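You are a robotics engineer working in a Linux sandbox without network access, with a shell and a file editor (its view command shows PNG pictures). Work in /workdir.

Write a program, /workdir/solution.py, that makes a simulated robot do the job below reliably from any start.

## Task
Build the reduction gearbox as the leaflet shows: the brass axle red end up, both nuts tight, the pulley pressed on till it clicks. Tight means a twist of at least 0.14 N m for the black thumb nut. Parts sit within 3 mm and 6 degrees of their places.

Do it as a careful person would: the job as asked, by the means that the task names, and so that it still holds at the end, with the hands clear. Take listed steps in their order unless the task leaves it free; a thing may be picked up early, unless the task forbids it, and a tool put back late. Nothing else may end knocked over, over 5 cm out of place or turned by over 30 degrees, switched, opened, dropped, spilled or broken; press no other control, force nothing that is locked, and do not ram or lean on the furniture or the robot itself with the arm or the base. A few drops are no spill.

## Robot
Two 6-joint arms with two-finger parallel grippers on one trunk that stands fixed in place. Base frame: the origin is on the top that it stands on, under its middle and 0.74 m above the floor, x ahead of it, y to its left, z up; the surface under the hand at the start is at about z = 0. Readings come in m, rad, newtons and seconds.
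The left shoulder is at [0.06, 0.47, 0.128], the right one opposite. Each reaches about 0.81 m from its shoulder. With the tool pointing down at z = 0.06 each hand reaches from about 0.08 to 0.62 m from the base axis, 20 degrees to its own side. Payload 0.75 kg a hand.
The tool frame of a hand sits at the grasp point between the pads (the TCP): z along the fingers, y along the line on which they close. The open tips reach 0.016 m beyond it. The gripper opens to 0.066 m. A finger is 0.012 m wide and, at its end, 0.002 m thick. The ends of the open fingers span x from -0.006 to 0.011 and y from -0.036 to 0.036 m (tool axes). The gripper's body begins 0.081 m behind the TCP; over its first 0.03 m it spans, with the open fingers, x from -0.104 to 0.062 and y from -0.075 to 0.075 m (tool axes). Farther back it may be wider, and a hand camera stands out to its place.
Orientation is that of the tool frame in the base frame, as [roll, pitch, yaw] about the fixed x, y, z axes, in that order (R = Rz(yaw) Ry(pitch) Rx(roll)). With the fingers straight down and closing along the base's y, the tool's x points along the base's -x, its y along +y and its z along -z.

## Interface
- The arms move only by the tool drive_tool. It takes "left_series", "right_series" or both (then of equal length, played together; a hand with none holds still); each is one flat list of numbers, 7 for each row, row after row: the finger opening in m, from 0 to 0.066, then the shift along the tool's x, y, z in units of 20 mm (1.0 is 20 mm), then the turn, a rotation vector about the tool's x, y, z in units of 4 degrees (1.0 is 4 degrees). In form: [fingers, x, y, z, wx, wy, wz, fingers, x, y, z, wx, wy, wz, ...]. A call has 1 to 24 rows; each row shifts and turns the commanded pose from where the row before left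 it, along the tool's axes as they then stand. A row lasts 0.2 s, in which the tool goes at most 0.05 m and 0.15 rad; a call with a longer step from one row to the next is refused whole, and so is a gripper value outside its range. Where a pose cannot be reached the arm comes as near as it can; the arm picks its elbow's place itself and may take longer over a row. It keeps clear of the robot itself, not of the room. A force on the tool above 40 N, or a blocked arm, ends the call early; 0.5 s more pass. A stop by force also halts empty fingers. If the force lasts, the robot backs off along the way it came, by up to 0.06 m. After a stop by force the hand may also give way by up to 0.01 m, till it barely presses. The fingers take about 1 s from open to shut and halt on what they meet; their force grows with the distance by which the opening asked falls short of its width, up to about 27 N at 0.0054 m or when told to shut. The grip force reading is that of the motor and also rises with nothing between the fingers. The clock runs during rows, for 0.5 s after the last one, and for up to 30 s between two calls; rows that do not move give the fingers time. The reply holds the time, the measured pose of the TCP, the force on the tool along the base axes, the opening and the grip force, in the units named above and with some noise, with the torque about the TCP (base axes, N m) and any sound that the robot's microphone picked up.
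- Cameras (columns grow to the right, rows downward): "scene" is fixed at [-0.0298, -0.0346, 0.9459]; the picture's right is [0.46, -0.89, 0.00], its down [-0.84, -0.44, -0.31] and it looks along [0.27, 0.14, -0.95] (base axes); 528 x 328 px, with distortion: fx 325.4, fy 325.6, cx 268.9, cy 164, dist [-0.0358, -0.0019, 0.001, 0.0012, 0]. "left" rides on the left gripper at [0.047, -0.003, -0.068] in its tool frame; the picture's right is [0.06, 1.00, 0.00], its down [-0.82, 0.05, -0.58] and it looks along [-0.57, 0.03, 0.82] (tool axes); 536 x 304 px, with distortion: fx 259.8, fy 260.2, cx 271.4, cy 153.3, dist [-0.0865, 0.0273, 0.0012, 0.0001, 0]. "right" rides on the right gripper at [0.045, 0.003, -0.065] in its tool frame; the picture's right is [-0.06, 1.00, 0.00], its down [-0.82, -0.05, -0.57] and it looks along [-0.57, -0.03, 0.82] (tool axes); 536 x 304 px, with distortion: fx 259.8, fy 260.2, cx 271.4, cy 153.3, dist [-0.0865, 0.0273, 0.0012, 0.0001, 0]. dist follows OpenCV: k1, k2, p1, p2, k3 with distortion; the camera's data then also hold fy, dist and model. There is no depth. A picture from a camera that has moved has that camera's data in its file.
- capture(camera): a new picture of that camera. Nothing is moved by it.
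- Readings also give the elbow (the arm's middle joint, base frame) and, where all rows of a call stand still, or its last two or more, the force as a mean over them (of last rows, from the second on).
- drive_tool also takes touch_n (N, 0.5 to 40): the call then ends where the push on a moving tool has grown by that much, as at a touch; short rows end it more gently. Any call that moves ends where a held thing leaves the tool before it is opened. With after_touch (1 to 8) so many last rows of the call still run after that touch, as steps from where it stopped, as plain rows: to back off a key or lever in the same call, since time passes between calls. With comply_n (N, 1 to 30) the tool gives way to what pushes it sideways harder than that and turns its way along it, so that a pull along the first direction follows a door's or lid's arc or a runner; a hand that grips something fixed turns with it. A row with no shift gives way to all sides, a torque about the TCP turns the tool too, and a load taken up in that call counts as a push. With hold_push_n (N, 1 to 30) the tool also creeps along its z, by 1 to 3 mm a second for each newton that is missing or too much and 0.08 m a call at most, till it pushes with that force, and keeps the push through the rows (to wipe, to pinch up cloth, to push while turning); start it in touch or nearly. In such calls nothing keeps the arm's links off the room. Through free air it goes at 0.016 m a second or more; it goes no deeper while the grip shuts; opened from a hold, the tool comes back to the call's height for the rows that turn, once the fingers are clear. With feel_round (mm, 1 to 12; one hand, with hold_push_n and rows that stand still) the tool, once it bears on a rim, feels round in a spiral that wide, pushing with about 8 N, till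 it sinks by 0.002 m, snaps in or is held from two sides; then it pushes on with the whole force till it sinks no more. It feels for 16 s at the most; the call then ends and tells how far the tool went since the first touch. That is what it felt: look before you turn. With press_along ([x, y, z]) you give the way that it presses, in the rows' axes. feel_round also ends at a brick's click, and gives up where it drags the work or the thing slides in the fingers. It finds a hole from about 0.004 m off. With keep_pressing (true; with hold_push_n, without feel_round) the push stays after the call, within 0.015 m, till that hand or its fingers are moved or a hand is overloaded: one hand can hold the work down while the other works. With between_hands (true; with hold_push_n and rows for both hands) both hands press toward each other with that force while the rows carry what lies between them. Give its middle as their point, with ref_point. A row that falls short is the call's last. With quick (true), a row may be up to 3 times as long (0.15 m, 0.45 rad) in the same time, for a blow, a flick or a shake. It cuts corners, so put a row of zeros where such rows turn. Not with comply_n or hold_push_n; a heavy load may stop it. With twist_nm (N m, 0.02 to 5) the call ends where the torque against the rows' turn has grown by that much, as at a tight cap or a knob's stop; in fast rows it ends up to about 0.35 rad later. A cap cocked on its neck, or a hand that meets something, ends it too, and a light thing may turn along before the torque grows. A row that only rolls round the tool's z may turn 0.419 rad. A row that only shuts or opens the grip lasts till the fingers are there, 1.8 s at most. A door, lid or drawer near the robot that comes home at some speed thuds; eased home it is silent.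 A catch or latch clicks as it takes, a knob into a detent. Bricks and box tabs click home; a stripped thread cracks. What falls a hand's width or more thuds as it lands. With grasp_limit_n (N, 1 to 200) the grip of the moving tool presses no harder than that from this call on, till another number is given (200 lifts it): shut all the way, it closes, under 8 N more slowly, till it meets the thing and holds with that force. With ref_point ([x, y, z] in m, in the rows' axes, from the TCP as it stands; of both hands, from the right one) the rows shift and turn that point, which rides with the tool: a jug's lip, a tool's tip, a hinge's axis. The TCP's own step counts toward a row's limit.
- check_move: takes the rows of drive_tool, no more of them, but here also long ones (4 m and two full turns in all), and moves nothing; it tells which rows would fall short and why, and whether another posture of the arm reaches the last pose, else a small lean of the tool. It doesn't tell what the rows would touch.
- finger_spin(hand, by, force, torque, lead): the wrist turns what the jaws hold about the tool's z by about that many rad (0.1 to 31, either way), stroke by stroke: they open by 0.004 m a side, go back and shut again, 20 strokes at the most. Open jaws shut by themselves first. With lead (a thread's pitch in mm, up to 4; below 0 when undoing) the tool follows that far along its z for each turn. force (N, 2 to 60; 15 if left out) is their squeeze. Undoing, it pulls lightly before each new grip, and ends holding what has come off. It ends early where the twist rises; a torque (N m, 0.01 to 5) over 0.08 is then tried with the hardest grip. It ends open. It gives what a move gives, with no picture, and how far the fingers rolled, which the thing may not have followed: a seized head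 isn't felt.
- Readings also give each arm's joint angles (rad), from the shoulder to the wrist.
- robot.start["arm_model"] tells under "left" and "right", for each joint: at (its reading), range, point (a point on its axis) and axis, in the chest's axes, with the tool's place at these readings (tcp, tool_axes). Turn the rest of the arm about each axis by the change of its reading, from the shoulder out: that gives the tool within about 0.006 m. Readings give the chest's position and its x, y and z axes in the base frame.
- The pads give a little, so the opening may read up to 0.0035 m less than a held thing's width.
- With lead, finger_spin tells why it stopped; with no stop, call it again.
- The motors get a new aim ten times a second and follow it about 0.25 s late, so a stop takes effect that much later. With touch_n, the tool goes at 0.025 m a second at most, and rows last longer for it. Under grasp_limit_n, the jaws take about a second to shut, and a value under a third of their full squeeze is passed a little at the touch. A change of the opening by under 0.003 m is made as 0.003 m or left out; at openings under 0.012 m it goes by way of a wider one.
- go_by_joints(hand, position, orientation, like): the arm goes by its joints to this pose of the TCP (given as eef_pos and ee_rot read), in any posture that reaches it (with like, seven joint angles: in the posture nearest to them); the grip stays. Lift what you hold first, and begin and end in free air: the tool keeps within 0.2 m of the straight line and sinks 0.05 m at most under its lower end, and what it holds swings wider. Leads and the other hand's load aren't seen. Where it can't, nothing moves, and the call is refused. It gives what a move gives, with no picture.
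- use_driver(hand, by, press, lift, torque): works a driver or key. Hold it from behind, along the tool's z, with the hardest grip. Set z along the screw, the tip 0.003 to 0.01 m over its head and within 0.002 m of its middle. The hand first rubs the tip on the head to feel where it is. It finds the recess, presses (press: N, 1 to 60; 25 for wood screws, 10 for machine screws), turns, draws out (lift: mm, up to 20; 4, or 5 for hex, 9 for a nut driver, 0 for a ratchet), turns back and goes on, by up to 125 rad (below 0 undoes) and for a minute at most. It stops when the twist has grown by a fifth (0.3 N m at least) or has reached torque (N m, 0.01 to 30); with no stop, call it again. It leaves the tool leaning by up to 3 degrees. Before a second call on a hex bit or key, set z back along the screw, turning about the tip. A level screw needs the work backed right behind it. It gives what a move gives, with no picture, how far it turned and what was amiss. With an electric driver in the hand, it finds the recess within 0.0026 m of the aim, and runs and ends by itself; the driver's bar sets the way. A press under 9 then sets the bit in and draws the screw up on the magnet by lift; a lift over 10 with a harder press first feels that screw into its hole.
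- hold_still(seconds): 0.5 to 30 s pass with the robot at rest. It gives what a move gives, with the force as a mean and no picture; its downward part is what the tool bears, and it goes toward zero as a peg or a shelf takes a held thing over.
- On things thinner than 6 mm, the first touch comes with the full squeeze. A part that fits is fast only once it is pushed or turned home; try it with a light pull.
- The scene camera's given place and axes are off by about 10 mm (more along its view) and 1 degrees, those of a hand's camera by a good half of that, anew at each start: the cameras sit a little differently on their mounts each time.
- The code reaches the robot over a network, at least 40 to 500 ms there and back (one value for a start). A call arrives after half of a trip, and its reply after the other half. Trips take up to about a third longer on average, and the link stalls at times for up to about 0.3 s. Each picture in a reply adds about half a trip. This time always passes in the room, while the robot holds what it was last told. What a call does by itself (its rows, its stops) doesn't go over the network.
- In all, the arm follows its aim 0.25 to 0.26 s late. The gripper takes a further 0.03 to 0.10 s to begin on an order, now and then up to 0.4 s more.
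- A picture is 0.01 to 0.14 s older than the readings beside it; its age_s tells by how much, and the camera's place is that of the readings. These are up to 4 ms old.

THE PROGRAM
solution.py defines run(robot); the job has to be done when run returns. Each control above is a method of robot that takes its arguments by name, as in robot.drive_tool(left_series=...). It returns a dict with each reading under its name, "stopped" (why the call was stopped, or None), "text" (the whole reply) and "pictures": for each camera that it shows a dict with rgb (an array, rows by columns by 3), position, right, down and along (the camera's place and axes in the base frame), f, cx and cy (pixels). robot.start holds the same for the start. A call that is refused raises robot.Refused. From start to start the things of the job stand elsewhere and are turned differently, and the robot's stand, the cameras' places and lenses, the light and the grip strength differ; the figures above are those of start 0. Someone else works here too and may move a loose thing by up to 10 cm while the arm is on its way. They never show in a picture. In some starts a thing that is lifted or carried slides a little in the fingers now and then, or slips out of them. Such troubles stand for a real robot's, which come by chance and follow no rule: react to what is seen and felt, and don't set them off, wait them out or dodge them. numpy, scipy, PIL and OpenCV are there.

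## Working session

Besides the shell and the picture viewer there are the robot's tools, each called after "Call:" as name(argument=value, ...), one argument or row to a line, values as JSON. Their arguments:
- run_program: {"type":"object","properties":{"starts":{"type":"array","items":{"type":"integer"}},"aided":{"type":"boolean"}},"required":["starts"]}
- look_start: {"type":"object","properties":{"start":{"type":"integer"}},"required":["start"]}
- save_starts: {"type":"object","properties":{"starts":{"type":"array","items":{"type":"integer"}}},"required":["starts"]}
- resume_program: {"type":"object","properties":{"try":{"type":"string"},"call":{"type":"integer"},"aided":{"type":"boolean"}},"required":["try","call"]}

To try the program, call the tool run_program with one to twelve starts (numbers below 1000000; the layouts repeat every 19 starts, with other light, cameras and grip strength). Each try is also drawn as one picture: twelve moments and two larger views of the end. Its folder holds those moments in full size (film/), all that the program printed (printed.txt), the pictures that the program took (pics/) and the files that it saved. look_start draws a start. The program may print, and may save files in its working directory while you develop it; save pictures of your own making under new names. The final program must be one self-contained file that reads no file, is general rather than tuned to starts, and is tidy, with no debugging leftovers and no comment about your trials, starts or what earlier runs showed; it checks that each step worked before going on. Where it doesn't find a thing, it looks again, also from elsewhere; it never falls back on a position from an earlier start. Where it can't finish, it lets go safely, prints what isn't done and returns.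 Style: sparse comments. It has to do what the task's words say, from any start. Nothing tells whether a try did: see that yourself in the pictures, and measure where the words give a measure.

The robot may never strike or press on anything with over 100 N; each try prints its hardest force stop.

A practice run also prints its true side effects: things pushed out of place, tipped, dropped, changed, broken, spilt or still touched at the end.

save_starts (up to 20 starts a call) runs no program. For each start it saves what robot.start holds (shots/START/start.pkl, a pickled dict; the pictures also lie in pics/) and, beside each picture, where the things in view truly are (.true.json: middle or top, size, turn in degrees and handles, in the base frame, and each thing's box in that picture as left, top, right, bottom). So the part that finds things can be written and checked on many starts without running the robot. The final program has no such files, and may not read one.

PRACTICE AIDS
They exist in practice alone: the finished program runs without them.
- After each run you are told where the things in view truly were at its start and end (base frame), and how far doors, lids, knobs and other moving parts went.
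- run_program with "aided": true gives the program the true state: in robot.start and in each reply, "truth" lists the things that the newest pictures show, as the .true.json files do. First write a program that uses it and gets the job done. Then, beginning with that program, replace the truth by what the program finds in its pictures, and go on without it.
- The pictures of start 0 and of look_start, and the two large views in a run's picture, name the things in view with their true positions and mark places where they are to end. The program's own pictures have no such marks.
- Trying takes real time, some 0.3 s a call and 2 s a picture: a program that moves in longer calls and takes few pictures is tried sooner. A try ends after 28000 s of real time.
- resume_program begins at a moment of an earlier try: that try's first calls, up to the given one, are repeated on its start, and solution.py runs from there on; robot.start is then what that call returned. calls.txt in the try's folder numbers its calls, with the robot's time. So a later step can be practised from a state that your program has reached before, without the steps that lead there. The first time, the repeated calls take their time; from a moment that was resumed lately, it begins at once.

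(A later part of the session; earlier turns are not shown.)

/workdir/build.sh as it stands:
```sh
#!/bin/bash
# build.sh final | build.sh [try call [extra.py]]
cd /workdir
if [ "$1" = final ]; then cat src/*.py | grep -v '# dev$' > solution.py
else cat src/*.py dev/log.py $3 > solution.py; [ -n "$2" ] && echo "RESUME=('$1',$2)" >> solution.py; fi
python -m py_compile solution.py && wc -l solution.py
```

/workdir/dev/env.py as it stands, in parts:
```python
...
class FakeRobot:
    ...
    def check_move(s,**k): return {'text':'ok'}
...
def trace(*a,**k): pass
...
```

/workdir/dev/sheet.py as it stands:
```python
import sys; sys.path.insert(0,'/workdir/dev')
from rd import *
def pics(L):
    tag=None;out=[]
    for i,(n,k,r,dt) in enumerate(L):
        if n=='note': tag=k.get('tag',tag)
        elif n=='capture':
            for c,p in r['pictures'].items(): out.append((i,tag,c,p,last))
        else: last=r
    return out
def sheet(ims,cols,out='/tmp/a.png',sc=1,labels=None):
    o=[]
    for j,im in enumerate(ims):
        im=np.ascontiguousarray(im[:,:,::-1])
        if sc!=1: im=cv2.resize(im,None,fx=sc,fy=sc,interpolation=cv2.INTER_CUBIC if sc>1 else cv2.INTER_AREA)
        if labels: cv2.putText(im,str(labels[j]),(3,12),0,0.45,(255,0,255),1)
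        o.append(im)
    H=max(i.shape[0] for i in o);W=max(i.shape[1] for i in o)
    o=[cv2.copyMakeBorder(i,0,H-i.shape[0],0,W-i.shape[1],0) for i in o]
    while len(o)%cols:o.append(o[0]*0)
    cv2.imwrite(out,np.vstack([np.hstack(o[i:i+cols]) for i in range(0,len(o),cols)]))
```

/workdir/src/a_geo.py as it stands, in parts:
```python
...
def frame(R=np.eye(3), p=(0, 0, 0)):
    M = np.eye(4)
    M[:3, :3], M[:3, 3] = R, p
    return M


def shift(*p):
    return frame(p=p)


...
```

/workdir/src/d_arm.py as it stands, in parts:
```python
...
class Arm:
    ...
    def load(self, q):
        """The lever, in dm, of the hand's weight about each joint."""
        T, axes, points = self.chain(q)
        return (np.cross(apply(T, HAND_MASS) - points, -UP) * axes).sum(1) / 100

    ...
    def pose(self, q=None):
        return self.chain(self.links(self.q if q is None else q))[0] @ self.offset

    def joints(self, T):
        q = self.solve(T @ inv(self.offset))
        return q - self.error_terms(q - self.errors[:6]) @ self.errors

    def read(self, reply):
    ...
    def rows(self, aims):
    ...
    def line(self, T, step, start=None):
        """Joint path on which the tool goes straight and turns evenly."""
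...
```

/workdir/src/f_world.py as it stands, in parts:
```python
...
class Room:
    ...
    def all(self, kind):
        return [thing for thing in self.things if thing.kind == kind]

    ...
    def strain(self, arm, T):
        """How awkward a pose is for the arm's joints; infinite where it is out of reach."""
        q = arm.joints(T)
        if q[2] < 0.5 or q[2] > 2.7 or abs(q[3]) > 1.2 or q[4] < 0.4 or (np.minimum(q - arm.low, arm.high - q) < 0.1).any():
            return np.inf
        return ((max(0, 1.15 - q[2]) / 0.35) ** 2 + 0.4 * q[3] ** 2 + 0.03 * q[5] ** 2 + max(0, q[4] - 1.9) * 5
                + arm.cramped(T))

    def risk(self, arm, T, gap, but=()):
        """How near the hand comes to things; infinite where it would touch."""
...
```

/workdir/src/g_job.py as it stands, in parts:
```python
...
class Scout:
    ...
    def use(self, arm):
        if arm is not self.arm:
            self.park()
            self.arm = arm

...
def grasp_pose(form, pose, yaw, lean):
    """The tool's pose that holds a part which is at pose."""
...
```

```bash
cd /workdir && cat dev/t_reach.py; cat dev/ed.py; cat dev/env.py; ls runs | tail -30; awk '/=== plan/{f=1} f' runs/025_start2/printed.txt | cut -c1-200 | head -30
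```

```text
def run(robot):
    import pickle
    arms=[Arm(robot,s) for s in ('right','left')]; room=Room(arms); rng=np.random.default_rng(0); out=[]
    for a in arms[::-1]:
        a.sync(); a.go(a.polar(*PARKED),40)
    t0=_tm.time()
    for n in range(100000):
        if _tm.time()-t0>420 or len(out)>=900: break
        a=arms[n%2]; s=np.sign(a.shoulder[1])
        if rng.random()<0.6:
            r,b=rng.uniform(90,250),radians(rng.uniform(-20,95)); xy=a.shoulder[:2]+[r*cos(b),-s*r*sin(b)]
        else:
            r,b=rng.uniform(90,230),radians(rng.uniform(-70,95)); xy=np.array([r*cos(b),s*r*sin(b)])
        R=tool_down(rng.uniform(-pi,pi),radians(rng.uniform(-35,35)))
        Ts=[frame(R,(*xy,z)) for z in (210,180,150,120,100,80,60,40,20)]
        qs=[a.joints(T) for T in Ts]
        if any(q[2]<0.5 or q[2]>2.95 or abs(q[3])>1.2 or q[4]<0.3 or (np.minimum(q-a.low,a.high-q)<0.1).any() for q in qs): continue
        path=a.line(Ts[0],1e3); path=[path[i] for i in np.linspace(0,len(path)-1,6).astype(int)[1:]]
        last=a.chain(a.aim)[0]; series=[]
        for T in [a.chain(q)[0] for q in path]+Ts[1:]:
            st=untwist(inv(last)@T); series+=[0.036,*(st[:3]/20),*(st[3:]/radians(4))]; last=T
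        try: r=robot.check_move(**{a.side+'_series':[float(v) for v in series]})
        except robot.Refused as e: print(e); continue
        out.append((a.side,Ts,qs,r['text']))
        if len(out)<6: print(r['text'])
    pickle.dump(out,open('reach.pkl','wb')); print(len(out),'.'*1500)
def sub(f,a,b):
    s=open(f).read(); assert s.count(a)==1,(f,a,s.count(a)); open(f,'w').write(s.replace(a,b))
def between(f,a,b,new):
    s=open(f).read(); assert s.count(a)==1,(f,a,s.count(a)); i=s.index(a); j=s.index(b,i+1); open(f,'w').write(s[:i]+new+s[j:])
G='/workdir/src/g_job.py'
import sys,glob,os; sys.path.insert(0,'/workdir/dev')
from sheet import *
for _f in sorted(glob.glob('/workdir/src/*.py')): exec(compile(open(_f).read(),_f,'exec'))
np.set_printoptions(suppress=True,linewidth=200,precision=2)
class FakeRobot:
    def __init__(s,st): s.start=st
    def check_move(s,**k): return {'text':'ok'}
def setup(L):
    R=FakeRobot(L[0][2]); arms={s:Arm(R,s) for s in('left','right')}
    for s,a in arms.items():
        a.mount=View(R.start['pictures'][s],a).fit_mount()[0]
    return R,arms
def views(L,arms,tags=None):
    o={}
    for i,tag,c,p,last in pics(L):
        if c in arms and (tags is None or tag in tags):
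            arms[c].read(last); o[i]=View(p,arms[c]); o[i].tag=tag; o[i].idx=i
    return o
NAMES={'gearbox bed':'bed','pinion motor':'motor','short steel axle':'steel axle','long output axle':'brass axle','white nylon gear':'white gear','yellow nylon gear':'yellow gear','green nylon gear':'green gear','black thumb nut':'thumb nut','output pulley':'pulley'}
def truth(L):
    o=[]
    for e in L:
        for t in e[2].get('truth') or []:
            k=NAMES.get(t['name'],t['name'])
            if k in SHAPES and not any(u.kind==k and norm(u.pose[:2,3]-np.array(t['centre'][:2])*1000)<5 for u in o):
                o.append(Thing(k,flat(t['centre'][0]*1000,t['centre'][1]*1000,radians(t['yaw']),t['foot_top_z'][0]*1000)))
    b=[u for u in o if u.kind=='brass axle']
    if b: o.append(Thing('rack',flat(b[0].pose[0,3],b[0].pose[1,3]+38,-pi/2)))
    return o
def overlay(v,items,sc=2,mask=True,crop=None):
    im=cv2.resize(v.rgb,None,fx=sc,fy=sc,interpolation=cv2.INTER_CUBIC)
    if mask:
        for c in cv2.findContours(v.free.copy(),cv2.RETR_LIST,cv2.CHAIN_APPROX_NONE)[0]: cv2.polylines(im,[((c+.5)*sc).astype(np.int32)],True,(0,255,0),1)
    for shape,pose,others in items:
        e=v.outline(shape,pose,others)[0]
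        for u in v.project(apply(inv(v.camera)@pose,e[:,:3])): cv2.circle(im,(int((u[0]+.5)*sc),int((u[1]+.5)*sc)),1,(255,0,255),-1)
    if crop is not None:
        u=(v.project(apply(inv(v.camera),crop[0]))*sc).astype(int);w=crop[1]
        im=cv2.copyMakeBorder(im,w,w,w,w,0);u=u.clip(0,np.array(im.shape[1::-1])-2*w);im=im[u[1]:u[1]+2*w,u[0]:u[0]+2*w]
    return im
def sight_truth(V,T,reach,minsup=0.55,kinds=None):
    S=[]
    for v in V.values():
        v.prepare()
        for t in T:
            if t.kind in('steel axle','brass axle') or (kinds and t.kind not in kinds): continue
            d=norm(t.pose[:3,3]-v.eye);oth=[u for u in T if u is not t and norm(u.pose[:3,3]-t.pose[:3,3])<150]
            if d>420 or v.outline(t.shape,t.pose,oth)[1]<(0.9 if t.shape.round else 0.45): continue
            p=t.pose
            if reach>8: p=v.search(t.shape,p,(reach,reach,0),2,oth,np.radians([-4,0,4]))
            turns=np.arange(6)/6*2*pi/t.shape.teeth[0] if t.shape.teeth else (0,)
            p=v.search(t.shape,p,(4,4,0),0.6,oth,turns)
            A=adjoint(inv(p)@v.camera)
            sp=A@(spread_of(8,8,8,3,3,3) if reach>8 else spread_of(1.5,1.5,1.5,.4,.4,.4))@A.T+spread_of(3,3,.1,.1,.1,3)
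            f=v.fit(t.shape,p,sp,oth,reaches=(8,6,4,3,2,1.5) if reach>8 else (3,2,1.5))
            if f.support>minsup: S.append((v,t,f))
    return S
def calib_truth(run,tags=None):
    L=load(run);R,arms=setup(L);V=views(L,arms,tags);T=truth(L)
    for t in T: t.true=t.pose.copy()
    S=sight_truth(V,T,36,0.6,('bed','bridge plate'));calibrate(S)
    S=sight_truth(V,T,12,0.55);calibrate(S)
    S=sight_truth(V,T,4,0.45);w=calibrate(S)
    for v in V.values(): v.prepare();v.wob=w.get(v,np.zeros(6))
    return L,arms,V,T,S
def cached(r):
    import pickle
    c,T=pickle.load(open('/workdir/dev/cal.pkl','rb'))[r];L=load(r);R=FakeRobot(L[0][2]);arms={s:Arm(R,s) for s in c}
    for s,a in arms.items(): a.errors,a.offset,a.mount=c[s]
    return L,arms,views(L,arms),[Thing(*t) for t in T]
def trace(*a,**k): pass
def checkpoint(*a,**k): pass
def sample(*a): pass
def true_of(*a): pass
def sounds(*a): pass
import pickle as _pk
def loadjob(run,call=None):
    class _U(_pk.Unpickler):
        def persistent_load(s,p): return None if p[0] in('robot','view') else SHAPES[p[1]] if p[0]=='shape' else globals()[p[1]]
    fs=sorted(glob.glob(f'/workdir/runs/{run}/ck_{"*" if call is None else "%04d"%call}_*.pkl'))
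    return _U(open(fs[0],'rb')).load()
def jobviews(run):
    job=loadjob(run);L=load(run.rstrip('/')+'/');return job,L,views(L,{a.side:a for a in job.arms})
def tr(L,i,kind):
    return [(np.array(t['centre'])*1000,t['foot_top_z'][0]*1000,t['tilt']) for t in L[i][2].get('truth') or [] if NAMES.get(t['name'],t['name'])==kind]
016_start6
017_start6
018_start6
019_start6
020_start6
021_start3
022_start6
023_start6
024_start6
025_start0
025_start1
025_start10
025_start12
025_start13
025_start2
025_start3
025_start4
025_start5
025_start7
025_start8
025_start9
026_start0
026_start2
026_start4
026_start9
027_start0
028_start0
028_start2
028_start4
028_start9
[70] === plan Step(kind='motor', x=-55.0, seat=6, mouth=22) 5.39 left [-0.4 -0.3  2.6  0.   1.  -0.1]
[74] sees motor 0.58 1.00 [ 0.2 -2.2 -0.1 -0.1 -0.   0.2] in tool [ -2.3  -3.9 134. ] true [177, 426] foot 0 tilt 0
[76] settled 1 [ 0.1 -1.7  0.2] [-0.6 -0.8  0.1]
[77] sees motor 0.61 1.00 [ 1.   3.6 -0.1  0.2  0.1 16.2] in tool [-13.    5.4  63.2] true [177, 426] foot 0 tilt 0
[78] settled 1 [-0.7 -1.1  1.4] [-1.  -0.4  0.6]
[79] sees motor 0.66 1.00 [-0.5 -0.3  0.  -0.1 -0.1  5.2] in tool [-4.8  0.8 32. ] true [177, 426] foot 0 tilt 0
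[80] settled 1 [-0.8 -0.3 -0.1] [ 0.1 -0.8 -0.7]
[81] sees motor 0.69 1.00 [-0.1 -0.1  0.1 -0.2  0.   0.3] in tool [-3.3  0.5 25.9] true [177, 426] foot 0 tilt 0
[82] shut 22.50 31.90 [-0.4 -0.2  0.8]
[84] held 22.50 0.58 0.82 moved [0.1 0.4 4.4] up [19.1 -1.4] est [175.3 424.7  25.7] true [178, 426] foot 23 tilt 25
[87] held 22.50 0.77 0.73 moved [-5.7  0.5 -4.1] up [34.5 -1.9] est [285.   45.  144.9] true [278, 44] foot 136 tilt 36
[87] bed 0.78 0.99 [-0.6  0.   0.3  0.1  0.1  0. ] at [280.3 -11.3   0.3] true [281, -11] foot 0 tilt 0
[90] held 22.50 0.80 0.73 moved [-0.   0.   0.1] up [34.4 -2. ] est [273.5  42.   69.5] true [274, 45] foot 68 tilt 4
[90] bed 0.67 0.47 [ 1.5  1.2  0.8  0.1 -0.1  0.1] at [281.7 -12.7   0.8] true [281, -11] foot 0 tilt 0
[92] held 22.50 0.81 0.73 moved [-0.  -0.   0.1] up [34.4 -1.9] est [272.5  42.9  34.2] true [273, 46] foot 33 tilt 5
[92] bed 0.65 0.42 [-0.1  0.2 -0.  -0.   0.   0. ] at [281.8 -12.6   0.7] true [281, -11] foot 0 tilt 0
[94] held 22.50 0.81 0.73 moved [-0.  0.  0.] up [34.4 -1.9] est [274.   40.4  26.7] true [274, 43] foot 26 tilt 4
[94] bed 0.61 0.41 [ 0.1  0.6 -0.2  0.   0.   0.1] at [282.4 -12.6   0.5] true [281, -11] foot 0 tilt 0
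[95] hover [0. 0.] [2.1 0.7 5.3]
[96] hover [0. 0.] [ 0.4 -0.2  3.6]
[97]   down 0.00 [-1.6  0.5 -0.3] [0.2 0.9 0. ] 
[98]   down -2.50 [-0.3  0.3 -0.4] [ 0.7 -0.2  0.4] 
[99]   down -5.00 [ 0.5 -0.  -2.1] [ 1.5 -1.4 -0.6] 
[100] held 22.50 0.82 0.73 moved [-0.  0.  0.] up [34.5 -1.9] est [274.2  41.2  20.4] true [274, 44] foot 19 tilt 4
[101] hover [0. 0.] [-1.3  0.1  0.2]
[102] hover [0. 0.] [-0.6  0.2  1.7]
[103] hover [0. 0.] [-0.2  0.4  3.4]
[104]   down 0.00 [-1.  -0.2  1.1] [-0.2  0.8 -1.4] 
[105]   down -2.50 [-0.5  0.1 -1. ] [-0.8 -0.1  0.1] 
[106]   down -5.00 [ 0.5 -0.  -2.2] [-0.5 -2.2  0.8] 
```

```bash
cd /workdir && cat > /tmp/near.py <<'E'
import json,glob,numpy as np,pickle
for s in range(19):
    st=pickle.load(open(f'shots/{s}/start.pkl','rb'))
    L=np.array(st['arm_model']['left']['point'])[1]+st['chest position'];R=np.array(st['arm_model']['right']['point'])[1]+st['chest position']
    things={}
    for f in glob.glob(f'shots/{s}/**/*.true.json',recursive=True):
        d=json.load(open(f))
        for t in (d if isinstance(d,list) else d.get('things',d.get('truth',[]))):
            c=t.get('centre') or t.get('middle')
            things[(t['name'],round(c[0],2),round(c[1],2))]=np.array(c)
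    out=[]
    for (n,_,_),c in things.items():
        dl,dr=np.hypot(*(c-L)[:2])*1000,np.hypot(*(c-R)[:2])*1000
        if min(dl,dr)<200 and c[1]>-0.27 or np.hypot(*c[:2])<0.14: out.append(f'{n[:14]}({c[0]*1000:.0f},{c[1]*1000:.0f}) L{dl:.0f} R{dr:.0f}')
    print(s,(L[:2]*1000).round(),out)
E
python /tmp/near.py
```

```text
0 [ 60. 470.] []
1 [ 60. 470.] ['pinion motor(131,37) L439 R512', 'short steel ax(230,373) L196 R860']
2 [ 60. 470.] ['pinion motor(177,426) L125 R904']
3 [ 60. 470.] []
4 [ 60. 470.] []
5 [ 60. 470.] []
6 [ 60. 470.] []
7 [ 60. 470.] []
8 [ 60. 470.] []
9 [ 60. 470.] []
10 [ 60. 470.] ['black thumb nu(137,-22) L498 R455']
11 [ 60. 470.] ['long collar(135,18) L458 R494']
12 [ 60. 470.] ['gearbox bed(125,-25) L499 R450', 'pinion motor(58,112) L358 R582', 'short collar(133,339) L150 R813']
13 [ 60. 470.] []
14 [ 60. 470.] ['green nylon ge(118,56) L418 R529', 'black thumb nu(106,-78) L550 R395']
15 [ 60. 470.] ['yellow nylon g(70,110) L360 R580', 'output pulley(84,-93) L564 R378']
16 [ 60. 470.] ['pinion motor(110,-55) L527 R418']
17 [ 60. 470.] []
18 [ 60. 470.] []
```

```bash
cd /workdir && ls runs/028_start2 | grep ck_ | head -3; cat > dev/x_reach.py <<'E'
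def main(job):
    arm=job.arms[1]; job.use(arm); part=job.room.all('motor')[0]
    out=atan2(*(part.pose[:3,3]-arm.shoulder)[1::-1]); trace('radial',np.degrees(out),norm((part.pose[:3,3]-arm.shoulder)[:2]))
    shown=0
    for lean in (-8,-16,-24,-32,-40):
        for dy in (-30,-15,-7,0,7,15,30):
            T=grasp_pose('motor',part.pose,out+pi+radians(dy),radians(lean)); 
            for sg in (0,pi):
                T=grasp_pose('motor',part.pose,out+sg+radians(dy),radians(lean if sg==0 else -lean))
                st=job.room.strain(arm,T); rk=job.room.risk(arm,T,36,[part]); 
                if not np.isfinite(st): continue
                res=[]
                for margin in (0,4,8):
                    body=arm.shoulder[:2]-T[:2,3]; M=shift(*body*margin/norm(body),0)@T
                    s=''
                    for rise in (0,20,40,70,110,160):
                        P=shift(0,0,rise)@M
                        start=frame(arm.pose()[:3,:3],(*arm.pose()[:2,3],200))
                        far=shift(*-body*80/norm(body),0)@P
                        path=[arm.joints(start),*arm.line(frame(far[:3,:3],(*far[:2,3],200)),40,arm.joints(start))[::-6][::-1],arm.joints(far),arm.joints(P)]
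                        t=job.robot.check_move(**arm.rows(path))['text']
                        s+='x' if 'fall short' in t else '.'
                        if 'fall short' in t and shown<3: shown+=1; print(t)
                    res.append(s)
                trace(lean,dy,sg>0,st,rk,np.round(arm.joints(T),2),*res)
E
ls runs/028_start2 | grep -c ck_
```

```text
ck_0070_step.pkl
ck_0140_step.pkl
ck_0144_recovered.pkl
27
```

```bash
cd /workdir && ./build.sh 028_start2 70 dev/x_reach.py
```

```text
2062 solution.py
```

Call:
resume_program(
  try="028_start2",
  call=70,
  aided=true,
)

```text
start 2: the program ran to its end; ended at 203 s after 596 calls; force stops 0; side effects: none; picture: runs/029_start2/film.png
truly, at the start (base frame, m): gearbox bed middle [0.281, -0.011, 0.041], turned -83.0 degrees; pinion motor middle [0.177, 0.426, 0.018], turned 47.0 degrees; long collar middle [0.32, 0.154, 0.009], turned 175.0 degrees; white nylon gear middle [0.293, -0.17, 0.008], turned 16.0 degrees; yellow nylon gear middle [0.166, 0.239, 0.008], turned 173.0 degrees; green nylon gear middle [0.159, 0.154, 0.007], turned 78.0 degrees; bridge plate middle [0.415, 0.0, 0.015], turned -90.0 degrees; black thumb nut middle [0.071, -0.141, 0.006], turned 34.0 degrees; black thumb nut middle [0.285, -0.229, 0.006], turned 77.0 degrees; output pulley middle [0.191, -0.163, 0.007], turned 0.0 degrees; drive wheel middle [0.365, -0.46, 0.03], turned 90.0 degrees; brass thumb nut middle [0.41, -0.39, 0.008], turned -90.0 degrees; tall spacer middle [0.345, -0.385, 0.014], turned -90.0 degrees; robot chassis middle [0.31, -0.61, 0.042], turned -90.0 degrees; brass thumb nut middle [0.41, -0.334, 0.008], turned -90.0 degrees; tall spacer middle [0.345, -0.335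, 0.014], turned -90.0 degrees
truly, at the end (base frame, m): gearbox bed middle [0.281, -0.011, 0.041], turned -83.0 degrees; pinion motor middle [0.177, 0.426, 0.018], turned 47.0 degrees; long collar middle [0.32, 0.154, 0.009], turned 175.0 degrees; white nylon gear middle [0.293, -0.17, 0.008], turned 16.0 degrees; yellow nylon gear middle [0.166, 0.239, 0.008], turned 173.0 degrees; green nylon gear middle [0.159, 0.154, 0.007], turned 78.0 degrees; bridge plate middle [0.415, 0.0, 0.015], turned -90.0 degrees; black thumb nut middle [0.071, -0.141, 0.006], turned 34.0 degrees; black thumb nut middle [0.285, -0.229, 0.006], turned 77.0 degrees; output pulley middle [0.191, -0.163, 0.007], turned 0.0 degrees; yellow drive motor middle [0.245, -0.465, 0.011], turned -90.0 degrees; drive wheel middle [0.365, -0.46, 0.03], turned 90.0 degrees; long battery cell middle [0.273, -0.365, 0.012], turned -90.0 degrees; tall spacer middle [0.345, -0.385, 0.014], turned -90.0 degrees; long battery cell middle [0.227, -0.365, 0.012], turned -90.0 degrees; robot chassis middle [0.31, -0.61, 0.042], turned -90.0 degrees
x... .xxx.. xxxx..
[468] -32 0 False 1.00 0.32 [-0.4 -0.   2.5  0.   1.2 -0. ] ...... .xx... .xxx..
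[486] -32 7 False 1.00 0.25 [-0.3 -0.   2.5 -0.   1.2 -0.1] ...... ...... .xxx..
[504] -32 15 False 1.00 0.00 [-0.3 -0.   2.5 -0.1  1.2 -0.1] ...... ...... .xx...
[522] -32 30 False 1.01 0.00 [-0.1 -0.   2.5 -0.1  1.2 -0.2] .xxx.. .xxx.. xxxx..
[540] -32 30 True 1.27 0.39 [-0.2 -0.1  2.5 -0.1  1.2  3. ] .xxx.. xxxx.. xxxx..
[558] -40 -30 False 1.02 inf [-0.7  0.1  2.5  0.2  1.3  0.1] xxxx.. xxxx.. xxxx..
[576] -40 -15 False 1.01 0.49 [-0.5  0.1  2.4  0.1  1.3  0.1] .xxx.. .xxx.. xxxx..
[594] -40 -7 False 1.00 1.47 [-0.5  0.1  2.4  0.1  1.3  0. ] .xx... .xxx.. .xxx..
[612] -40 0 False 1.00 1.31 [-0.4  0.1  2.4  0.   1.3 -0. ] ...... .xx... .xxx..
[630] -40 7 False 1.00 0.49 [-0.3  0.1  2.4 -0.   1.3 -0.1] ...... ...... .xx...
[648] -40 15 False 1.00 0.49 [-0.3  0.1  2.4 -0.1  1.3 -0.1] ...... ...... .xx...
[666] -40 30 False 1.01 0.49 [-0.1  0.1  2.5 -0.1  1.3 -0.2] .xxx.. .xxx.. xxxx..
............................................................................................................................................................................................................................................................................................................................................................................................................................................................................................................................................................................................................................................................................................................................................................................................................................................................................................................................................................................................................................................................................................................................................................................................................................................................................................................................................................................................................................................................................................................................................................
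```

```bash
cd /workdir && cut -c1-330 runs/029_start2/printed.txt | head -60
```

```text
[72] radial -22.18 124.28
left hand would fall short: row 4 (row 4: the arm would meet the robot's body; short by 0.02 m and 0.0 rad; no clear posture reaches the last pose from here)
left hand would fall short: row 4 (row 4: the arm would meet the robot's body; short by 0.016 m and 0.0 rad; no clear posture reaches the last pose from here)
left hand would fall short: row 4 (row 4: the arm would meet the robot's body; short by 0.015 m and 0.0 rad; no clear posture reaches the last pose from here)
[90] -16 -30 False 1.01 1.05 [-0.6 -0.3  2.7  0.1  1.   0.3] xxxx.. xxxx.. xxxx..
[108] -16 -30 True 1.25 inf [-0.6 -0.3  2.7  0.1  1.1 -2.9] xxxx.. xxxx.. xxxx..
[126] -16 -15 False 1.00 1.08 [-0.5 -0.3  2.6  0.1  1.   0.1] xxxx.. xxxx.. xxxx..
[144] -16 -7 False 1.00 0.73 [-0.4 -0.3  2.6  0.1  1.1  0.1] ..xx.. xxxx.. xxxx..
[162] -16 0 False 1.00 0.36 [-0.4 -0.3  2.6  0.   1.1 -0. ] ...... ..xx.. .xxx..
[180] -16 7 False 1.00 0.73 [-0.4 -0.3  2.6  0.   1.1 -0.1] ...... ...... ..xx..
[198] -16 15 False 1.00 1.08 [-0.3 -0.3  2.6 -0.   1.1 -0.1] ...... ...... x.....
[216] -16 30 False 1.01 1.05 [-0.2 -0.3  2.7 -0.1  1.  -0.3] xxxx.. xxxx.. xxxx..
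[234] -16 30 True 1.24 inf [-0.2 -0.3  2.7 -0.1  1.1  2.8] xxxx.. xxxx.. xxxx..
[252] -24 -30 False 1.01 2.40 [-0.6 -0.2  2.6  0.2  1.1  0.2] xxxx.. xxxx.. xxxx..
[270] -24 -30 True 1.27 2.75 [-0.6 -0.2  2.6  0.2  1.1 -2.9] xxxx.. xxxx.. xxxx..
[288] -24 -15 False 1.00 0.29 [-0.5 -0.1  2.6  0.1  1.1  0.1] .xxx.. xxxx.. xxxx..
[306] -24 -7 False 1.00 0.00 [-0.5 -0.1  2.6  0.1  1.1  0. ] .xx... .xxx.. xxxx..
[324] -24 0 False 1.00 0.00 [-0.4 -0.1  2.6  0.   1.1 -0. ] ...... ..xx.. .xxx..
[342] -24 7 False 1.00 0.00 [-0.3 -0.1  2.6 -0.   1.1 -0.1] ...... ...... .xxx..
[360] -24 15 False 1.00 0.00 [-0.3 -0.1  2.6 -0.   1.1 -0.1] ...... ...... .xx...
[378] -24 30 False 1.01 0.03 [-0.2 -0.2  2.6 -0.1  1.1 -0.2] .xxx.. xxxx.. xxxx..
[396] -24 30 True 1.26 2.75 [-0.2 -0.2  2.6 -0.1  1.1  2.9] xxxx.. xxxx.. xxxx..
[414] -32 -30 False 1.01 inf [-0.7 -0.   2.5  0.2  1.2  0.2] xxxx.. xxxx.. xxxx..
[432] -32 -15 False 1.00 0.26 [-0.5 -0.   2.5  0.1  1.2  0.1] .xxx.. xxxx.. xxxx..
[450] -32 -7 False 1.00 0.32 [-0.5 -0.   2.5  0.1  1.2  0. ] .xx... .xxx.. xxxx..
[468] -32 0 False 1.00 0.32 [-0.4 -0.   2.5  0.   1.2 -0. ] ...... .xx... .xxx..
[486] -32 7 False 1.00 0.25 [-0.3 -0.   2.5 -0.   1.2 -0.1] ...... ...... .xxx..
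[504] -32 15 False 1.00 0.00 [-0.3 -0.   2.5 -0.1  1.2 -0.1] ...... ...... .xx...
[522] -32 30 False 1.01 0.00 [-0.1 -0.   2.5 -0.1  1.2 -0.2] .xxx.. .xxx.. xxxx..
[540] -32 30 True 1.27 0.39 [-0.2 -0.1  2.5 -0.1  1.2  3. ] .xxx.. xxxx.. xxxx..
[558] -40 -30 False 1.02 inf [-0.7  0.1  2.5  0.2  1.3  0.1] xxxx.. xxxx.. xxxx..
[576] -40 -15 False 1.01 0.49 [-0.5  0.1  2.4  0.1  1.3  0.1] .xxx.. .xxx.. xxxx..
[594] -40 -7 False 1.00 1.47 [-0.5  0.1  2.4  0.1  1.3  0. ] .xx... .xxx.. .xxx..
[612] -40 0 False 1.00 1.31 [-0.4  0.1  2.4  0.   1.3 -0. ] ...... .xx... .xxx..
[630] -40 7 False 1.00 0.49 [-0.3  0.1  2.4 -0.   1.3 -0.1] ...... ...... .xx...
[648] -40 15 False 1.00 0.49 [-0.3  0.1  2.4 -0.1  1.3 -0.1] ...... ...... .xx...
[666] -40 30 False 1.01 0.49 [-0.1  0.1  2.5 -0.1  1.3 -0.2] .xxx.. .xxx.. xxxx..
..........................................................................................................................................................................................................................................................................................................................................
```

```bash
cd /workdir && for r in 028_start0 028_start4; do echo $r; awk "/=== plan Step\(kind='thumb nut'/{f=1} /=== plan Step\(kind='pulley'/{f=0} f" runs/$r/printed.txt | grep -E "stroke|nut [0-9]|TROUB|=== plan|inspect|bed" | cut -c1-170 | tail -42; done
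```

```text
028_start0
[841] stroke 5.79 False 0 21.10 [-0.2  0.9 -0.9] [0.01, -0.01, 0.09] 
[844] nut 19.87 0.77 [-0.9  0.6 21.3] [ 0.   0.3 -0.8] true [108, -84] foot 76 tilt 0
[846] stroke 5.78 False 0 21.60 [0.8 2.1 0.3] [-0.01, -0.03, 0.07] 
[849] nut 25.64 0.75 [-0.1  0.1 22.2] [-0.   0.2 -0.6] true [108, -84] foot 75 tilt 0
[851] stroke 5.79 False 0 21.10 [0.5 1.7 0.3] [0.04, 0.03, 0.03] 
[854] nut 31.43 0.75 [-0.7  0.3 23.2] [-0.  -0.  -0.8] true [108, -84] foot 74 tilt 0
[858] stroke 5.79 False 0 21.10 [0.7 1.3 0.3] [-0.01, 0.0, 0.07] 
[861] nut 37.22 0.71 [-0.8  0.5 20.9] [ 0.2  0.  -0.6] true [108, -84] foot 73 tilt 0
[863] stroke 1.91 False 0 13.30 [1.  0.5 0.3] [-0.01, 0.02, -0.04] ['stopped in row 6 (right hand): the torque grew by the amount asked; the commanded pose is now the mea
[866] nut 39.13 0.28 [-0.3 -7.6 23.2] [ 2.6 -0.3 -0.2] true [109, -92] foot 74 tilt 0
[866] TROUBLE the nut is not seen on its stud 
[873] bed 0.35 0.76 [-0.5  4.  -0.2  0.2  0.1  2.5] at [196.3 -85.9  -0.2] true [193, -81] foot 0 tilt 0
[875] bed 0.26 0.93 [ 0.4 -0.6  0.2 -0.  -0.   1.2] at [195.4 -81.3   0.2] true [193, -81] foot 0 tilt 0
[877] bed 0.27 0.66 [-1.2  0.8 -0.1  0.1  0.2  0.7] at [197.  -82.8  -0.1] true [193, -81] foot 0 tilt 0
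[879] search bed [] true [193, -81] foot 0 tilt 0
[881] search bed [] true [193, -81] foot 0 tilt 0
[883] search bed [] true [193, -81] foot 0 tilt 0
[885] search bed [] true [193, -81] foot 0 tilt 0
[887] search bed [] true [193, -81] foot 0 tilt 0
[889] search bed [] true [193, -81] foot 0 tilt 0
[891] search bed [] true [193, -81] foot 0 tilt 0
[893] search bed [] true [193, -81] foot 0 tilt 0
[895] search bed [] true [193, -81] foot 0 tilt 0
[897] search bed [(np.float64(0.43), 'bed', array([194., -86.,   0.]), -2.95)] true [193, -81] foot 0 tilt 0
[899] search bed [(np.float64(0.59), 'bed', array([195., -82.,   0.]), -3.02)] true [193, -81] foot 0 tilt 0
[901] search bed [(np.float64(0.51), 'bed', array([195., -81.,   0.]), -3.02)] true [193, -81] foot 0 tilt 0
[903] search bed [(np.float64(0.62), 'bed', array([195., -82.,   0.]), -3.02)] true [193, -81] foot 0 tilt 0
[906] bed 0.66 0.97 [-0.5  0.7  0.6  0.2 -0.2  0.1] at [195.3 -82.3   0.6] true [193, -81] foot 0 tilt 0
[908] bed 0.69 0.57 [-0.5  0.5  0.6  0.2 -0.  -0. ] at [195.9 -82.8   0.6] true [193, -81] foot 0 tilt 0
[908] inspect thumb nut 0.84 1.00 [ 0.4  0.3 -0.2] or 0.85 [ 0.2  0.4 -0. ] true [109, -92] foot 74 tilt 0
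[914] nut 39.13 0.79 [-0.1 -1.5 47.2] [-0.1 -0.2 -0.8] true [109, -92] foot 74 tilt 0
[917] stroke 1.04 True 0 21.30 [-0.9 -1.8  1.4] [-0.01, -0.02, -0.09] ['stopped in row 4 (right hand): the torque grew by the amount asked; the commanded pose is now the 
[920] nut 40.17 0.76 [ 1.8  3.6 20.9] [ 0.2  0.4 -0.1] true [109, -92] foot 73 tilt 0
[926] stroke 0.41 False 0 20.50 [ 0.  -0.4  0. ] [-0.02, 0.05, 0.22] 
[929] nut 40.58 0.75 [-1.5  0.3 23.5] [-0.2 -0.1 -0.2] true [109, -92] foot 73 tilt 0
[933] stroke 0.10 True 0 21.30 [ 0.1 -1.5  1.1] [0.02, -0.03, -0.08] ['stopped in row 2 (right hand): the torque grew by the amount asked; the commanded pose is now the m
[936] nut 40.88 0.73 [-1.  -0.3 22.7] [ 0.1  0.2 -0.3] true [109, -92] foot 73 tilt 0
[938] stroke 0.06 True 1 20.50 [ 1.  -0.9  0. ] [0.03, 0.01, -0.14] ['stopped in row 4 (right hand): the torque grew by the amount asked; the commanded pose is now the me
[941] nut 41.18 0.76 [-1.   0.1 22.7] [-0.3  0.1 -0.1] true [109, -92] foot 73 tilt 0
[943] stroke 0.07 True 2 20.50 [ 0.  -0.7 -0.3] [-0.02, -0.07, -0.16] ['stopped in row 4 (right hand): the torque grew by the amount asked; the commanded pose is now the 
[950] bed 0.73 0.85 [-0.1 -0.1  0.3 -0.  -0.   0.1] at [195.9 -82.7   0.3] true [193, -81] foot 0 tilt 0
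[950] inspect thumb nut 0.80 1.00 [ 0.1 -0.  -0.7] or 0.80 [ 0.1  0.2 -0.5] true [109, -92] foot 73 tilt 0
028_start4
[701] bed 0.60 0.28 [ 0.5 -0.3 -0.4 -0.2 -0.1  0. ] at [272.2 -46.9  -0.1] true [269, -48] foot 0 tilt 0
[703] bed 0.68 0.28 [ 0.1 -0.3  0.4 -0.1 -0.1  0. ] at [271.9 -47.    0.2] true [269, -48] foot 0 tilt 0
[717] nut 2.50 0.77 [ 1.6 -0.2 18.7] [-0.6 -0.7 -0.2] true [266, -132] foot 79 tilt 0
[721] stroke 5.79 False 0 21.30 [ 0.3 -0.1  0.3] [0.03, -0.02, 0.1] 
[724] nut 8.29 0.77 [-0.8  0.5 21.5] [ 0.5  0.8 -0.2] true [266, -132] foot 78 tilt 0
[726] stroke 5.78 False 0 21.30 [ 2.6  3.6 -0.3] [-0.01, 0.02, 0.06] 
[729] nut 14.07 0.75 [ 0.3  0.5 22.4] [-0.4 -0.1 -0.3] true [266, -132] foot 77 tilt 0
[732] stroke 5.78 False 0 21.10 [1.3 0.4 0. ] [0.02, 0.03, 0.04] 
[735] nut 19.85 0.75 [-1.1  1.  23.1] [ 0.2 -0.2 -0.2] true [266, -132] foot 76 tilt 0
[740] stroke 5.79 False 0 21.30 [0.4 0.4 0.2] [0.08, -0.03, 0.05] 
[743] nut 25.63 0.72 [-1.1  0.3 22.4] [-0.1  0.2 -0.3] true [266, -132] foot 75 tilt 0
[745] stroke 5.78 False 0 21.30 [ 0.4 -0.1 -0.5] [-0.03, 0.0, 0.08] 
[748] nut 31.42 0.71 [-0.6 -0.4 22.9] [ 0.2  0.2 -0.2] true [266, -132] foot 74 tilt 0
[751] stroke 5.78 False 0 21.10 [-0.3 -2.8  0.3] [-0.05, -0.03, 0.04] 
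[754] nut 37.20 0.74 [-1.1  0.5 22.5] [ 0.1 -0.1 -0.4] true [266, -132] foot 73 tilt 0
[756] stroke 2.06 False 0 13.80 [ 1.  -1.5  0.1] [-0.08, 0.0, -0.05] ['stopped in row 7 (right hand): the torque grew by the amount asked; the commanded pose is now the m
[759] nut 39.26 0.24 [ -9.3 -14.8  22.8] [-3.3 -2.  -0.1] true [254, -135] foot 73 tilt 0
[759] TROUBLE the nut is not seen on its stud 
[766] bed 0.42 0.61 [ 2.9 -4.7  0.9  0.2 -0.4 -2.6] at [267.1 -49.8   0.9] true [263, -51] foot 0 tilt 0
[766] inspect thumb nut 0.86 0.76 [ 0.6 -0.7 -3. ] or 0.31 [0.2 0.2 4. ] true [254, -135] foot 73 tilt 0
[772] nut 39.26 0.25 [ 6.7  1.6 45.7] [-2.4  0.9  0.1] true [254, -135] foot 73 tilt 0
[772] TROUBLE the nut is not seen on its stud 
[779] bed 0.80 0.64 [-0.3 -1.7  0.8  0.   0.1 -1.1] at [265.4 -49.3   0.8] true [263, -51] foot 0 tilt 0
[779] inspect thumb nut 0.92 1.00 [-0.1  0.1 -0.2] or 0.92 [-0.1 -0.1 -0.1] true [254, -135] foot 73 tilt 0
[785] nut 39.26 0.84 [-0.9  0.2 47.6] [-2.3  0.2 -0.4] true [254, -135] foot 73 tilt 0
[788] stroke 1.91 True 0 18.90 [ 0.5 -0.7  0.7] [-0.02, 0.02, -0.06] ['stopped in row 7 (right hand): the torque grew by the amount asked; the commanded pose is now the m
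[791] nut 41.17 0.78 [-1.6 -4.9 21.5] [-0.3 -0.5 -0.6] true [254, -135] foot 73 tilt 0
[797] stroke 0.41 False 0 19.70 [ 2.1 -0.7  0.7] [-0.07, -0.16, 0.01] 
[800] nut 41.59 0.73 [-4.4  0.3 24.6] [-0.   0.5 -0.5] true [254, -135] foot 73 tilt 0
[804] stroke 1.81 False 0 11.60 [-0.2 -0.5  0.2] [-0.04, 0.02, 0.0] ['stopped in row 6 (right hand): the torque grew by the amount asked; the commanded pose is now the me
[807] nut 43.40 0.80 [-14.1 -17.9  25.2] [-4.5 -2.7 -0.4] true [249, -137] foot 73 tilt 0
[811] TROUBLE the right hand does not get to its place 
[819] bed 0.76 0.52 [ 3.8 -3.3  1.5  0.  -0.  -1.9] at [261.8 -52.8   1.5] true [260, -54] foot 0 tilt 0
[819] inspect thumb nut 0.90 1.00 [-0.2  0.1 -0.3] or 0.90 [-0.2 -0.  -0.2] true [248, -138] foot 73 tilt 0
[825] nut 43.40 0.74 [ 6.8  2.9 40.2] [-4.6 -3.  -0.6] true [248, -138] foot 73 tilt 0
[829] stroke 0.19 True 0 21.30 [-0.1  1.6 -1.2] [-0.03, -0.01, -0.05] ['stopped in row 3 (right hand): the torque grew by the amount asked; the commanded pose is now the 
[832] nut 43.70 0.79 [-3.2 -0.6 21.2] [-0.4 -0.4 -1.1] true [248, -138] foot 73 tilt 0
[836] stroke 0.12 True 1 20.50 [ 1.1 -0.1 -0.2] [0.07, 0.05, -0.14] ['stopped in row 6 (right hand): the torque grew by the amount asked; the commanded pose is now the me
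[839] nut 44.00 0.78 [-1.1 -0.1 22.5] [-0.   0.3 -1. ] true [248, -138] foot 73 tilt 0
[841] stroke 0.09 True 2 20.50 [0.9 0.1 0.2] [0.02, -0.03, 0.0] ['stopped in row 5 (right hand): the torque grew by the amount asked; the commanded pose is now the measur
[848] bed 0.78 0.73 [-0.2  0.4  1.  -0.   0.1 -0. ] at [262.2 -52.6   1. ] true [260, -55] foot 0 tilt 0
[848] inspect thumb nut 0.88 1.00 [-0.1 -0.  -0.2] or 0.88 [-0.1 -0.2  0. ] true [248, -138] foot 73 tilt 0
```

```bash
cd /workdir && cat > dev/t_nut.py <<'E'
import sys; exec(open('/workdir/dev/env.py').read())
run=sys.argv[1]; L=load(run+'/'); a,b=int(sys.argv[2]),int(sys.argv[3])
off=int(sys.argv[4]) if len(sys.argv)>4 else 0
for i in range(a-off,min(b+1-off,len(L))):
    name,k,r,dt=L[i]
    if name=='capture':
        t=[t for t in r.get('truth') or [] if t['name']=='gearbox bed']
        n=[(np.round(np.array(u['centre'])*1000,1),u['yaw']) for u in r.get('truth') or [] if u['name']=='black thumb nut' and u['centre'][2]>0.05]
        print(i+off,'bed',[(np.round(np.array(u['centre'][:2])*1000,1),u['yaw']) for u in t],'nuts',n)
    elif 'twist_nm' in k:
        s=[x for x in k if x.endswith('series')][0][:-7]
        print(i+off,'   twist',k['twist_nm'],len(k[s+'_series'])//7,'rows of',round(k[s+'_series'][6]*0.0698,3),r['stopped'] and r['stopped'][:20],r[s+'_moment'],r[s+'_joint angles'][6],r[s+'_finger_gap'])
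E
python dev/t_nut.py 028_start0 855 950 | cut -c1-220; python dev/t_nut.py 028_start4 750 848 | cut -c1-220
```

```text
858    twist 0.08 15 rows of 0.387 None [-0.01, 0.0, 0.07] 2.892 0.0211
861 bed [(array([192., -83.]), -179.0)] nuts [(array([108., -84.,  79.]), 73.0), (array([276., -82.,  79.]), -75.0)]
863    twist 0.08 15 rows of 0.387 stopped in row 6 (ri [-0.01, 0.02, -0.04] -0.983 0.0133
866 bed [(array([193., -81.]), -173.0)] nuts [(array([109., -92.,  80.]), 96.0), (array([276., -70.,  79.]), -69.0)]
873 bed [(array([193., -81.]), -173.0)] nuts [(array([109., -92.,  80.]), 96.0), (array([276., -70.,  79.]), -69.0)]
875 bed [(array([193., -81.]), -173.0)] nuts [(array([109., -92.,  80.]), 96.0), (array([276., -70.,  79.]), -69.0)]
877 bed [(array([193., -81.]), -173.0)] nuts [(array([109., -92.,  80.]), 96.0), (array([276., -70.,  79.]), -69.0)]
879 bed [(array([193., -81.]), -173.0)] nuts [(array([109., -92.,  80.]), 96.0), (array([276., -70.,  79.]), -69.0)]
881 bed [(array([193., -81.]), -173.0)] nuts [(array([109., -92.,  80.]), 96.0), (array([276., -70.,  79.]), -69.0)]
883 bed [(array([193., -81.]), -173.0)] nuts [(array([109., -92.,  80.]), 96.0), (array([276., -70.,  79.]), -69.0)]
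885 bed [(array([193., -81.]), -173.0)] nuts [(array([109., -92.,  80.]), 96.0), (array([276., -70.,  79.]), -69.0)]
887 bed [(array([193., -81.]), -173.0)] nuts [(array([109., -92.,  80.]), 96.0), (array([276., -70.,  79.]), -69.0)]
889 bed [(array([193., -81.]), -173.0)] nuts [(array([109., -92.,  80.]), 96.0), (array([276., -70.,  79.]), -69.0)]
891 bed [(array([193., -81.]), -173.0)] nuts [(array([109., -92.,  80.]), 96.0), (array([276., -70.,  79.]), -69.0)]
893 bed [(array([193., -81.]), -173.0)] nuts [(array([109., -92.,  80.]), 96.0), (array([276., -70.,  79.]), -69.0)]
895 bed [(array([193., -81.]), -173.0)] nuts [(array([109., -92.,  80.]), 96.0), (array([276., -70.,  79.]), -69.0)]
897 bed [(array([193., -81.]), -173.0)] nuts [(array([109., -92.,  80.]), 96.0), (array([276., -70.,  79.]), -69.0)]
899 bed [(array([193., -81.]), -173.0)] nuts [(array([109., -92.,  80.]), 96.0), (array([276., -70.,  79.]), -69.0)]
901 bed [(array([193., -81.]), -173.0)] nuts [(array([109., -92.,  80.]), 96.0), (array([276., -70.,  79.]), -69.0)]
903 bed [(array([193., -81.]), -173.0)] nuts [(array([109., -92.,  80.]), 96.0), (array([276., -70.,  79.]), -69.0)]
906 bed [(array([193., -81.]), -173.0)] nuts [(array([109., -92.,  80.]), 96.0), (array([276., -70.,  79.]), -69.0)]
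908 bed [(array([193., -81.]), -173.0)] nuts [(array([109., -92.,  80.]), 96.0), (array([276., -70.,  79.]), -69.0)]
914 bed [(array([193., -81.]), -173.0)] nuts [(array([109., -92.,  80.]), 96.0), (array([276., -70.,  79.]), -69.0)]
917    twist 0.08 15 rows of 0.387 stopped in row 4 (ri [-0.01, -0.02, -0.09] -1.861 0.0213
920 bed [(array([193., -81.]), -173.0)] nuts [(array([109., -92.,  79.]), 51.0), (array([276., -70.,  79.]), -69.0)]
926    twist 0.23 17 rows of 0.025 None [-0.02, 0.05, 0.22] -2.499 0.0205
929 bed [(array([193., -81.]), -173.0)] nuts [(array([109., -92.,  79.]), 42.0), (array([276., -70.,  79.]), -69.0)]
933    twist 0.08 15 rows of 0.387 stopped in row 2 (ri [0.02, -0.03, -0.08] -2.787 0.0213
936 bed [(array([193., -81.]), -173.0)] nuts [(array([109., -92.,  79.]), 42.0), (array([276., -70.,  79.]), -69.0)]
938    twist 0.21000000000000002 17 rows of 0.025 stopped in row 4 (ri [0.03, 0.01, -0.14] -2.84 0.0205
941 bed [(array([193., -81.]), -173.0)] nuts [(array([109., -92.,  79.]), 41.0), (array([276., -70.,  79.]), -69.0)]
943    twist 0.21000000000000002 17 rows of 0.025 stopped in row 4 (ri [-0.02, -0.07, -0.16] -2.834 0.0205
950 bed [(array([193., -81.]), -173.0)] nuts [(array([109., -92.,  79.]), 41.0), (array([276., -70.,  79.]), -69.0)]
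751    twist 0.08 15 rows of 0.387 None [-0.05, -0.03, 0.04] 2.897 0.0211
754 bed [(array([269., -48.]), -92.0)] nuts [(array([272.,  36.,  79.]), -73.0), (array([ 266., -132.,   79.]), 2.0)]
756    twist 0.08 15 rows of 0.387 stopped in row 7 (ri [-0.08, 0.0, -0.05] -0.826 0.0138
759 bed [(array([263., -51.]), -96.0)] nuts [(array([271.,  32.,  79.]), -76.0), (array([ 254., -135.,   79.]), -40.0)]
766 bed [(array([263., -51.]), -96.0)] nuts [(array([271.,  32.,  79.]), -76.0), (array([ 254., -135.,   79.]), -40.0)]
772 bed [(array([263., -51.]), -96.0)] nuts [(array([271.,  32.,  79.]), -76.0), (array([ 254., -135.,   79.]), -40.0)]
779 bed [(array([263., -51.]), -96.0)] nuts [(array([271.,  32.,  79.]), -76.0), (array([ 254., -135.,   79.]), -40.0)]
785 bed [(array([263., -51.]), -96.0)] nuts [(array([271.,  32.,  79.]), -76.0), (array([ 254., -135.,   79.]), -40.0)]
788    twist 0.08 15 rows of 0.387 stopped in row 7 (ri [-0.02, 0.02, -0.06] -0.991 0.0189
791 bed [(array([263., -51.]), -96.0)] nuts [(array([271.,  32.,  79.]), -76.0), (array([ 254., -135.,   79.]), -42.0)]
797    twist 0.23 17 rows of 0.025 None [-0.07, -0.16, 0.01] -2.478 0.0197
800 bed [(array([263., -51.]), -96.0)] nuts [(array([271.,  32.,  79.]), -76.0), (array([ 254., -135.,   79.]), -50.0)]
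804    twist 0.08 15 rows of 0.387 stopped in row 6 (ri [-0.04, 0.02, 0.0] -1.059 0.0116
807 bed [(array([260., -54.]), -98.0)] nuts [(array([271.,  29.,  79.]), -78.0), (array([ 249., -137.,   79.]), -51.0)]
819 bed [(array([260., -54.]), -98.0)] nuts [(array([271.,  29.,  79.]), -78.0), (array([ 248., -138.,   79.]), -51.0)]
825 bed [(array([260., -54.]), -98.0)] nuts [(array([271.,  29.,  79.]), -78.0), (array([ 248., -138.,   79.]), -51.0)]
829    twist 0.08 15 rows of 0.387 stopped in row 3 (ri [-0.03, -0.01, -0.05] -2.717 0.0213
832 bed [(array([260., -55.]), -98.0)] nuts [(array([271.,  29.,  79.]), -78.0), (array([ 248., -138.,   79.]), -53.0)]
836    twist 0.23 17 rows of 0.025 stopped in row 6 (ri [0.07, 0.05, -0.14] -2.784 0.0205
839 bed [(array([260., -55.]), -98.0)] nuts [(array([271.,  29.,  79.]), -78.0), (array([ 248., -138.,   79.]), -55.0)]
841    twist 0.23 17 rows of 0.025 stopped in row 5 (ri [0.02, -0.03, 0.0] -2.817 0.0205
848 bed [(array([260., -55.]), -98.0)] nuts [(array([271.,  29.,  79.]), -78.0), (array([ 248., -138.,   79.]), -55.0)]
```

```bash
cd /workdir && cat dev/aims.py; python dev/aims.py 028_start4 70 780 800 2>&1 | cut -c1-220 | tail -30
```

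```text
import sys; exec(open('/workdir/dev/env.py').read())
def replay(run,ck,end):
    job=loadjob(run,ck); L=load(run+'/'); arms={a.side:a for a in job.arms}; out=[]
    for i in range(ck+1,min(end+1,len(L))):
        n,k,r,dt=L[i]
        if n=='go_by_joints':
            a=arms[k['hand']]; a.aim=np.array(k['like'])[JOINTS]*a.signs; a.read(r)
        if n!='drive_tool': continue
        side='left' if 'left_series' in k else 'right'; a=arms[side]; T=a.chain(a.aim)[0]; aims=[a.aim]
        for row in np.reshape(k[side+'_series'],(-1,7)):
            T=T@twist(np.r_[row[1:4]*20,row[4:]*radians(4)]); q=a.solve(T); q[5]=aims[-1][5]+wrap(q[5]-aims[-1][5]); aims.append(q)
        q0=a.q.copy(); a.read(r); a.aim=a.q.copy() if r['stopped'] else aims[-1]
        out.append((i,side,q0,np.array(aims),a.q.copy(),a))
    return out
if __name__=='__main__':
  for i,side,q0,aims,q1,a in replay(sys.argv[1],int(sys.argv[2]),int(sys.argv[4])):
    if i<int(sys.argv[3]): continue
    print(i,len(aims)-1,' | '.join(f'{(aims[-2,j]-q1[j])*1e3:5.1f} {(aims[-1,j]-q1[j])*1e3:5.1f} d{(q1[j]-q0[j])*1e3:+6.1f}' for j in range(5)))
Traceback (most recent call last):
  File "/workdir/dev/aims.py", line 16, in <module>
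    for i,side,q0,aims,q1,a in replay(sys.argv[1],int(sys.argv[2]),int(sys.argv[4])):
                               ~~~~~~^^^^^^^^^^^^^^^^^^^^^^^^^^^^^^^^^^^^^^^^^^^^^^^
  File "/workdir/dev/aims.py", line 3, in replay
    job=loadjob(run,ck); L=load(run+'/'); arms={a.side:a for a in job.arms}; out=[]
  File "<string>", line 81, in loadjob
IndexError: list index out of range
```

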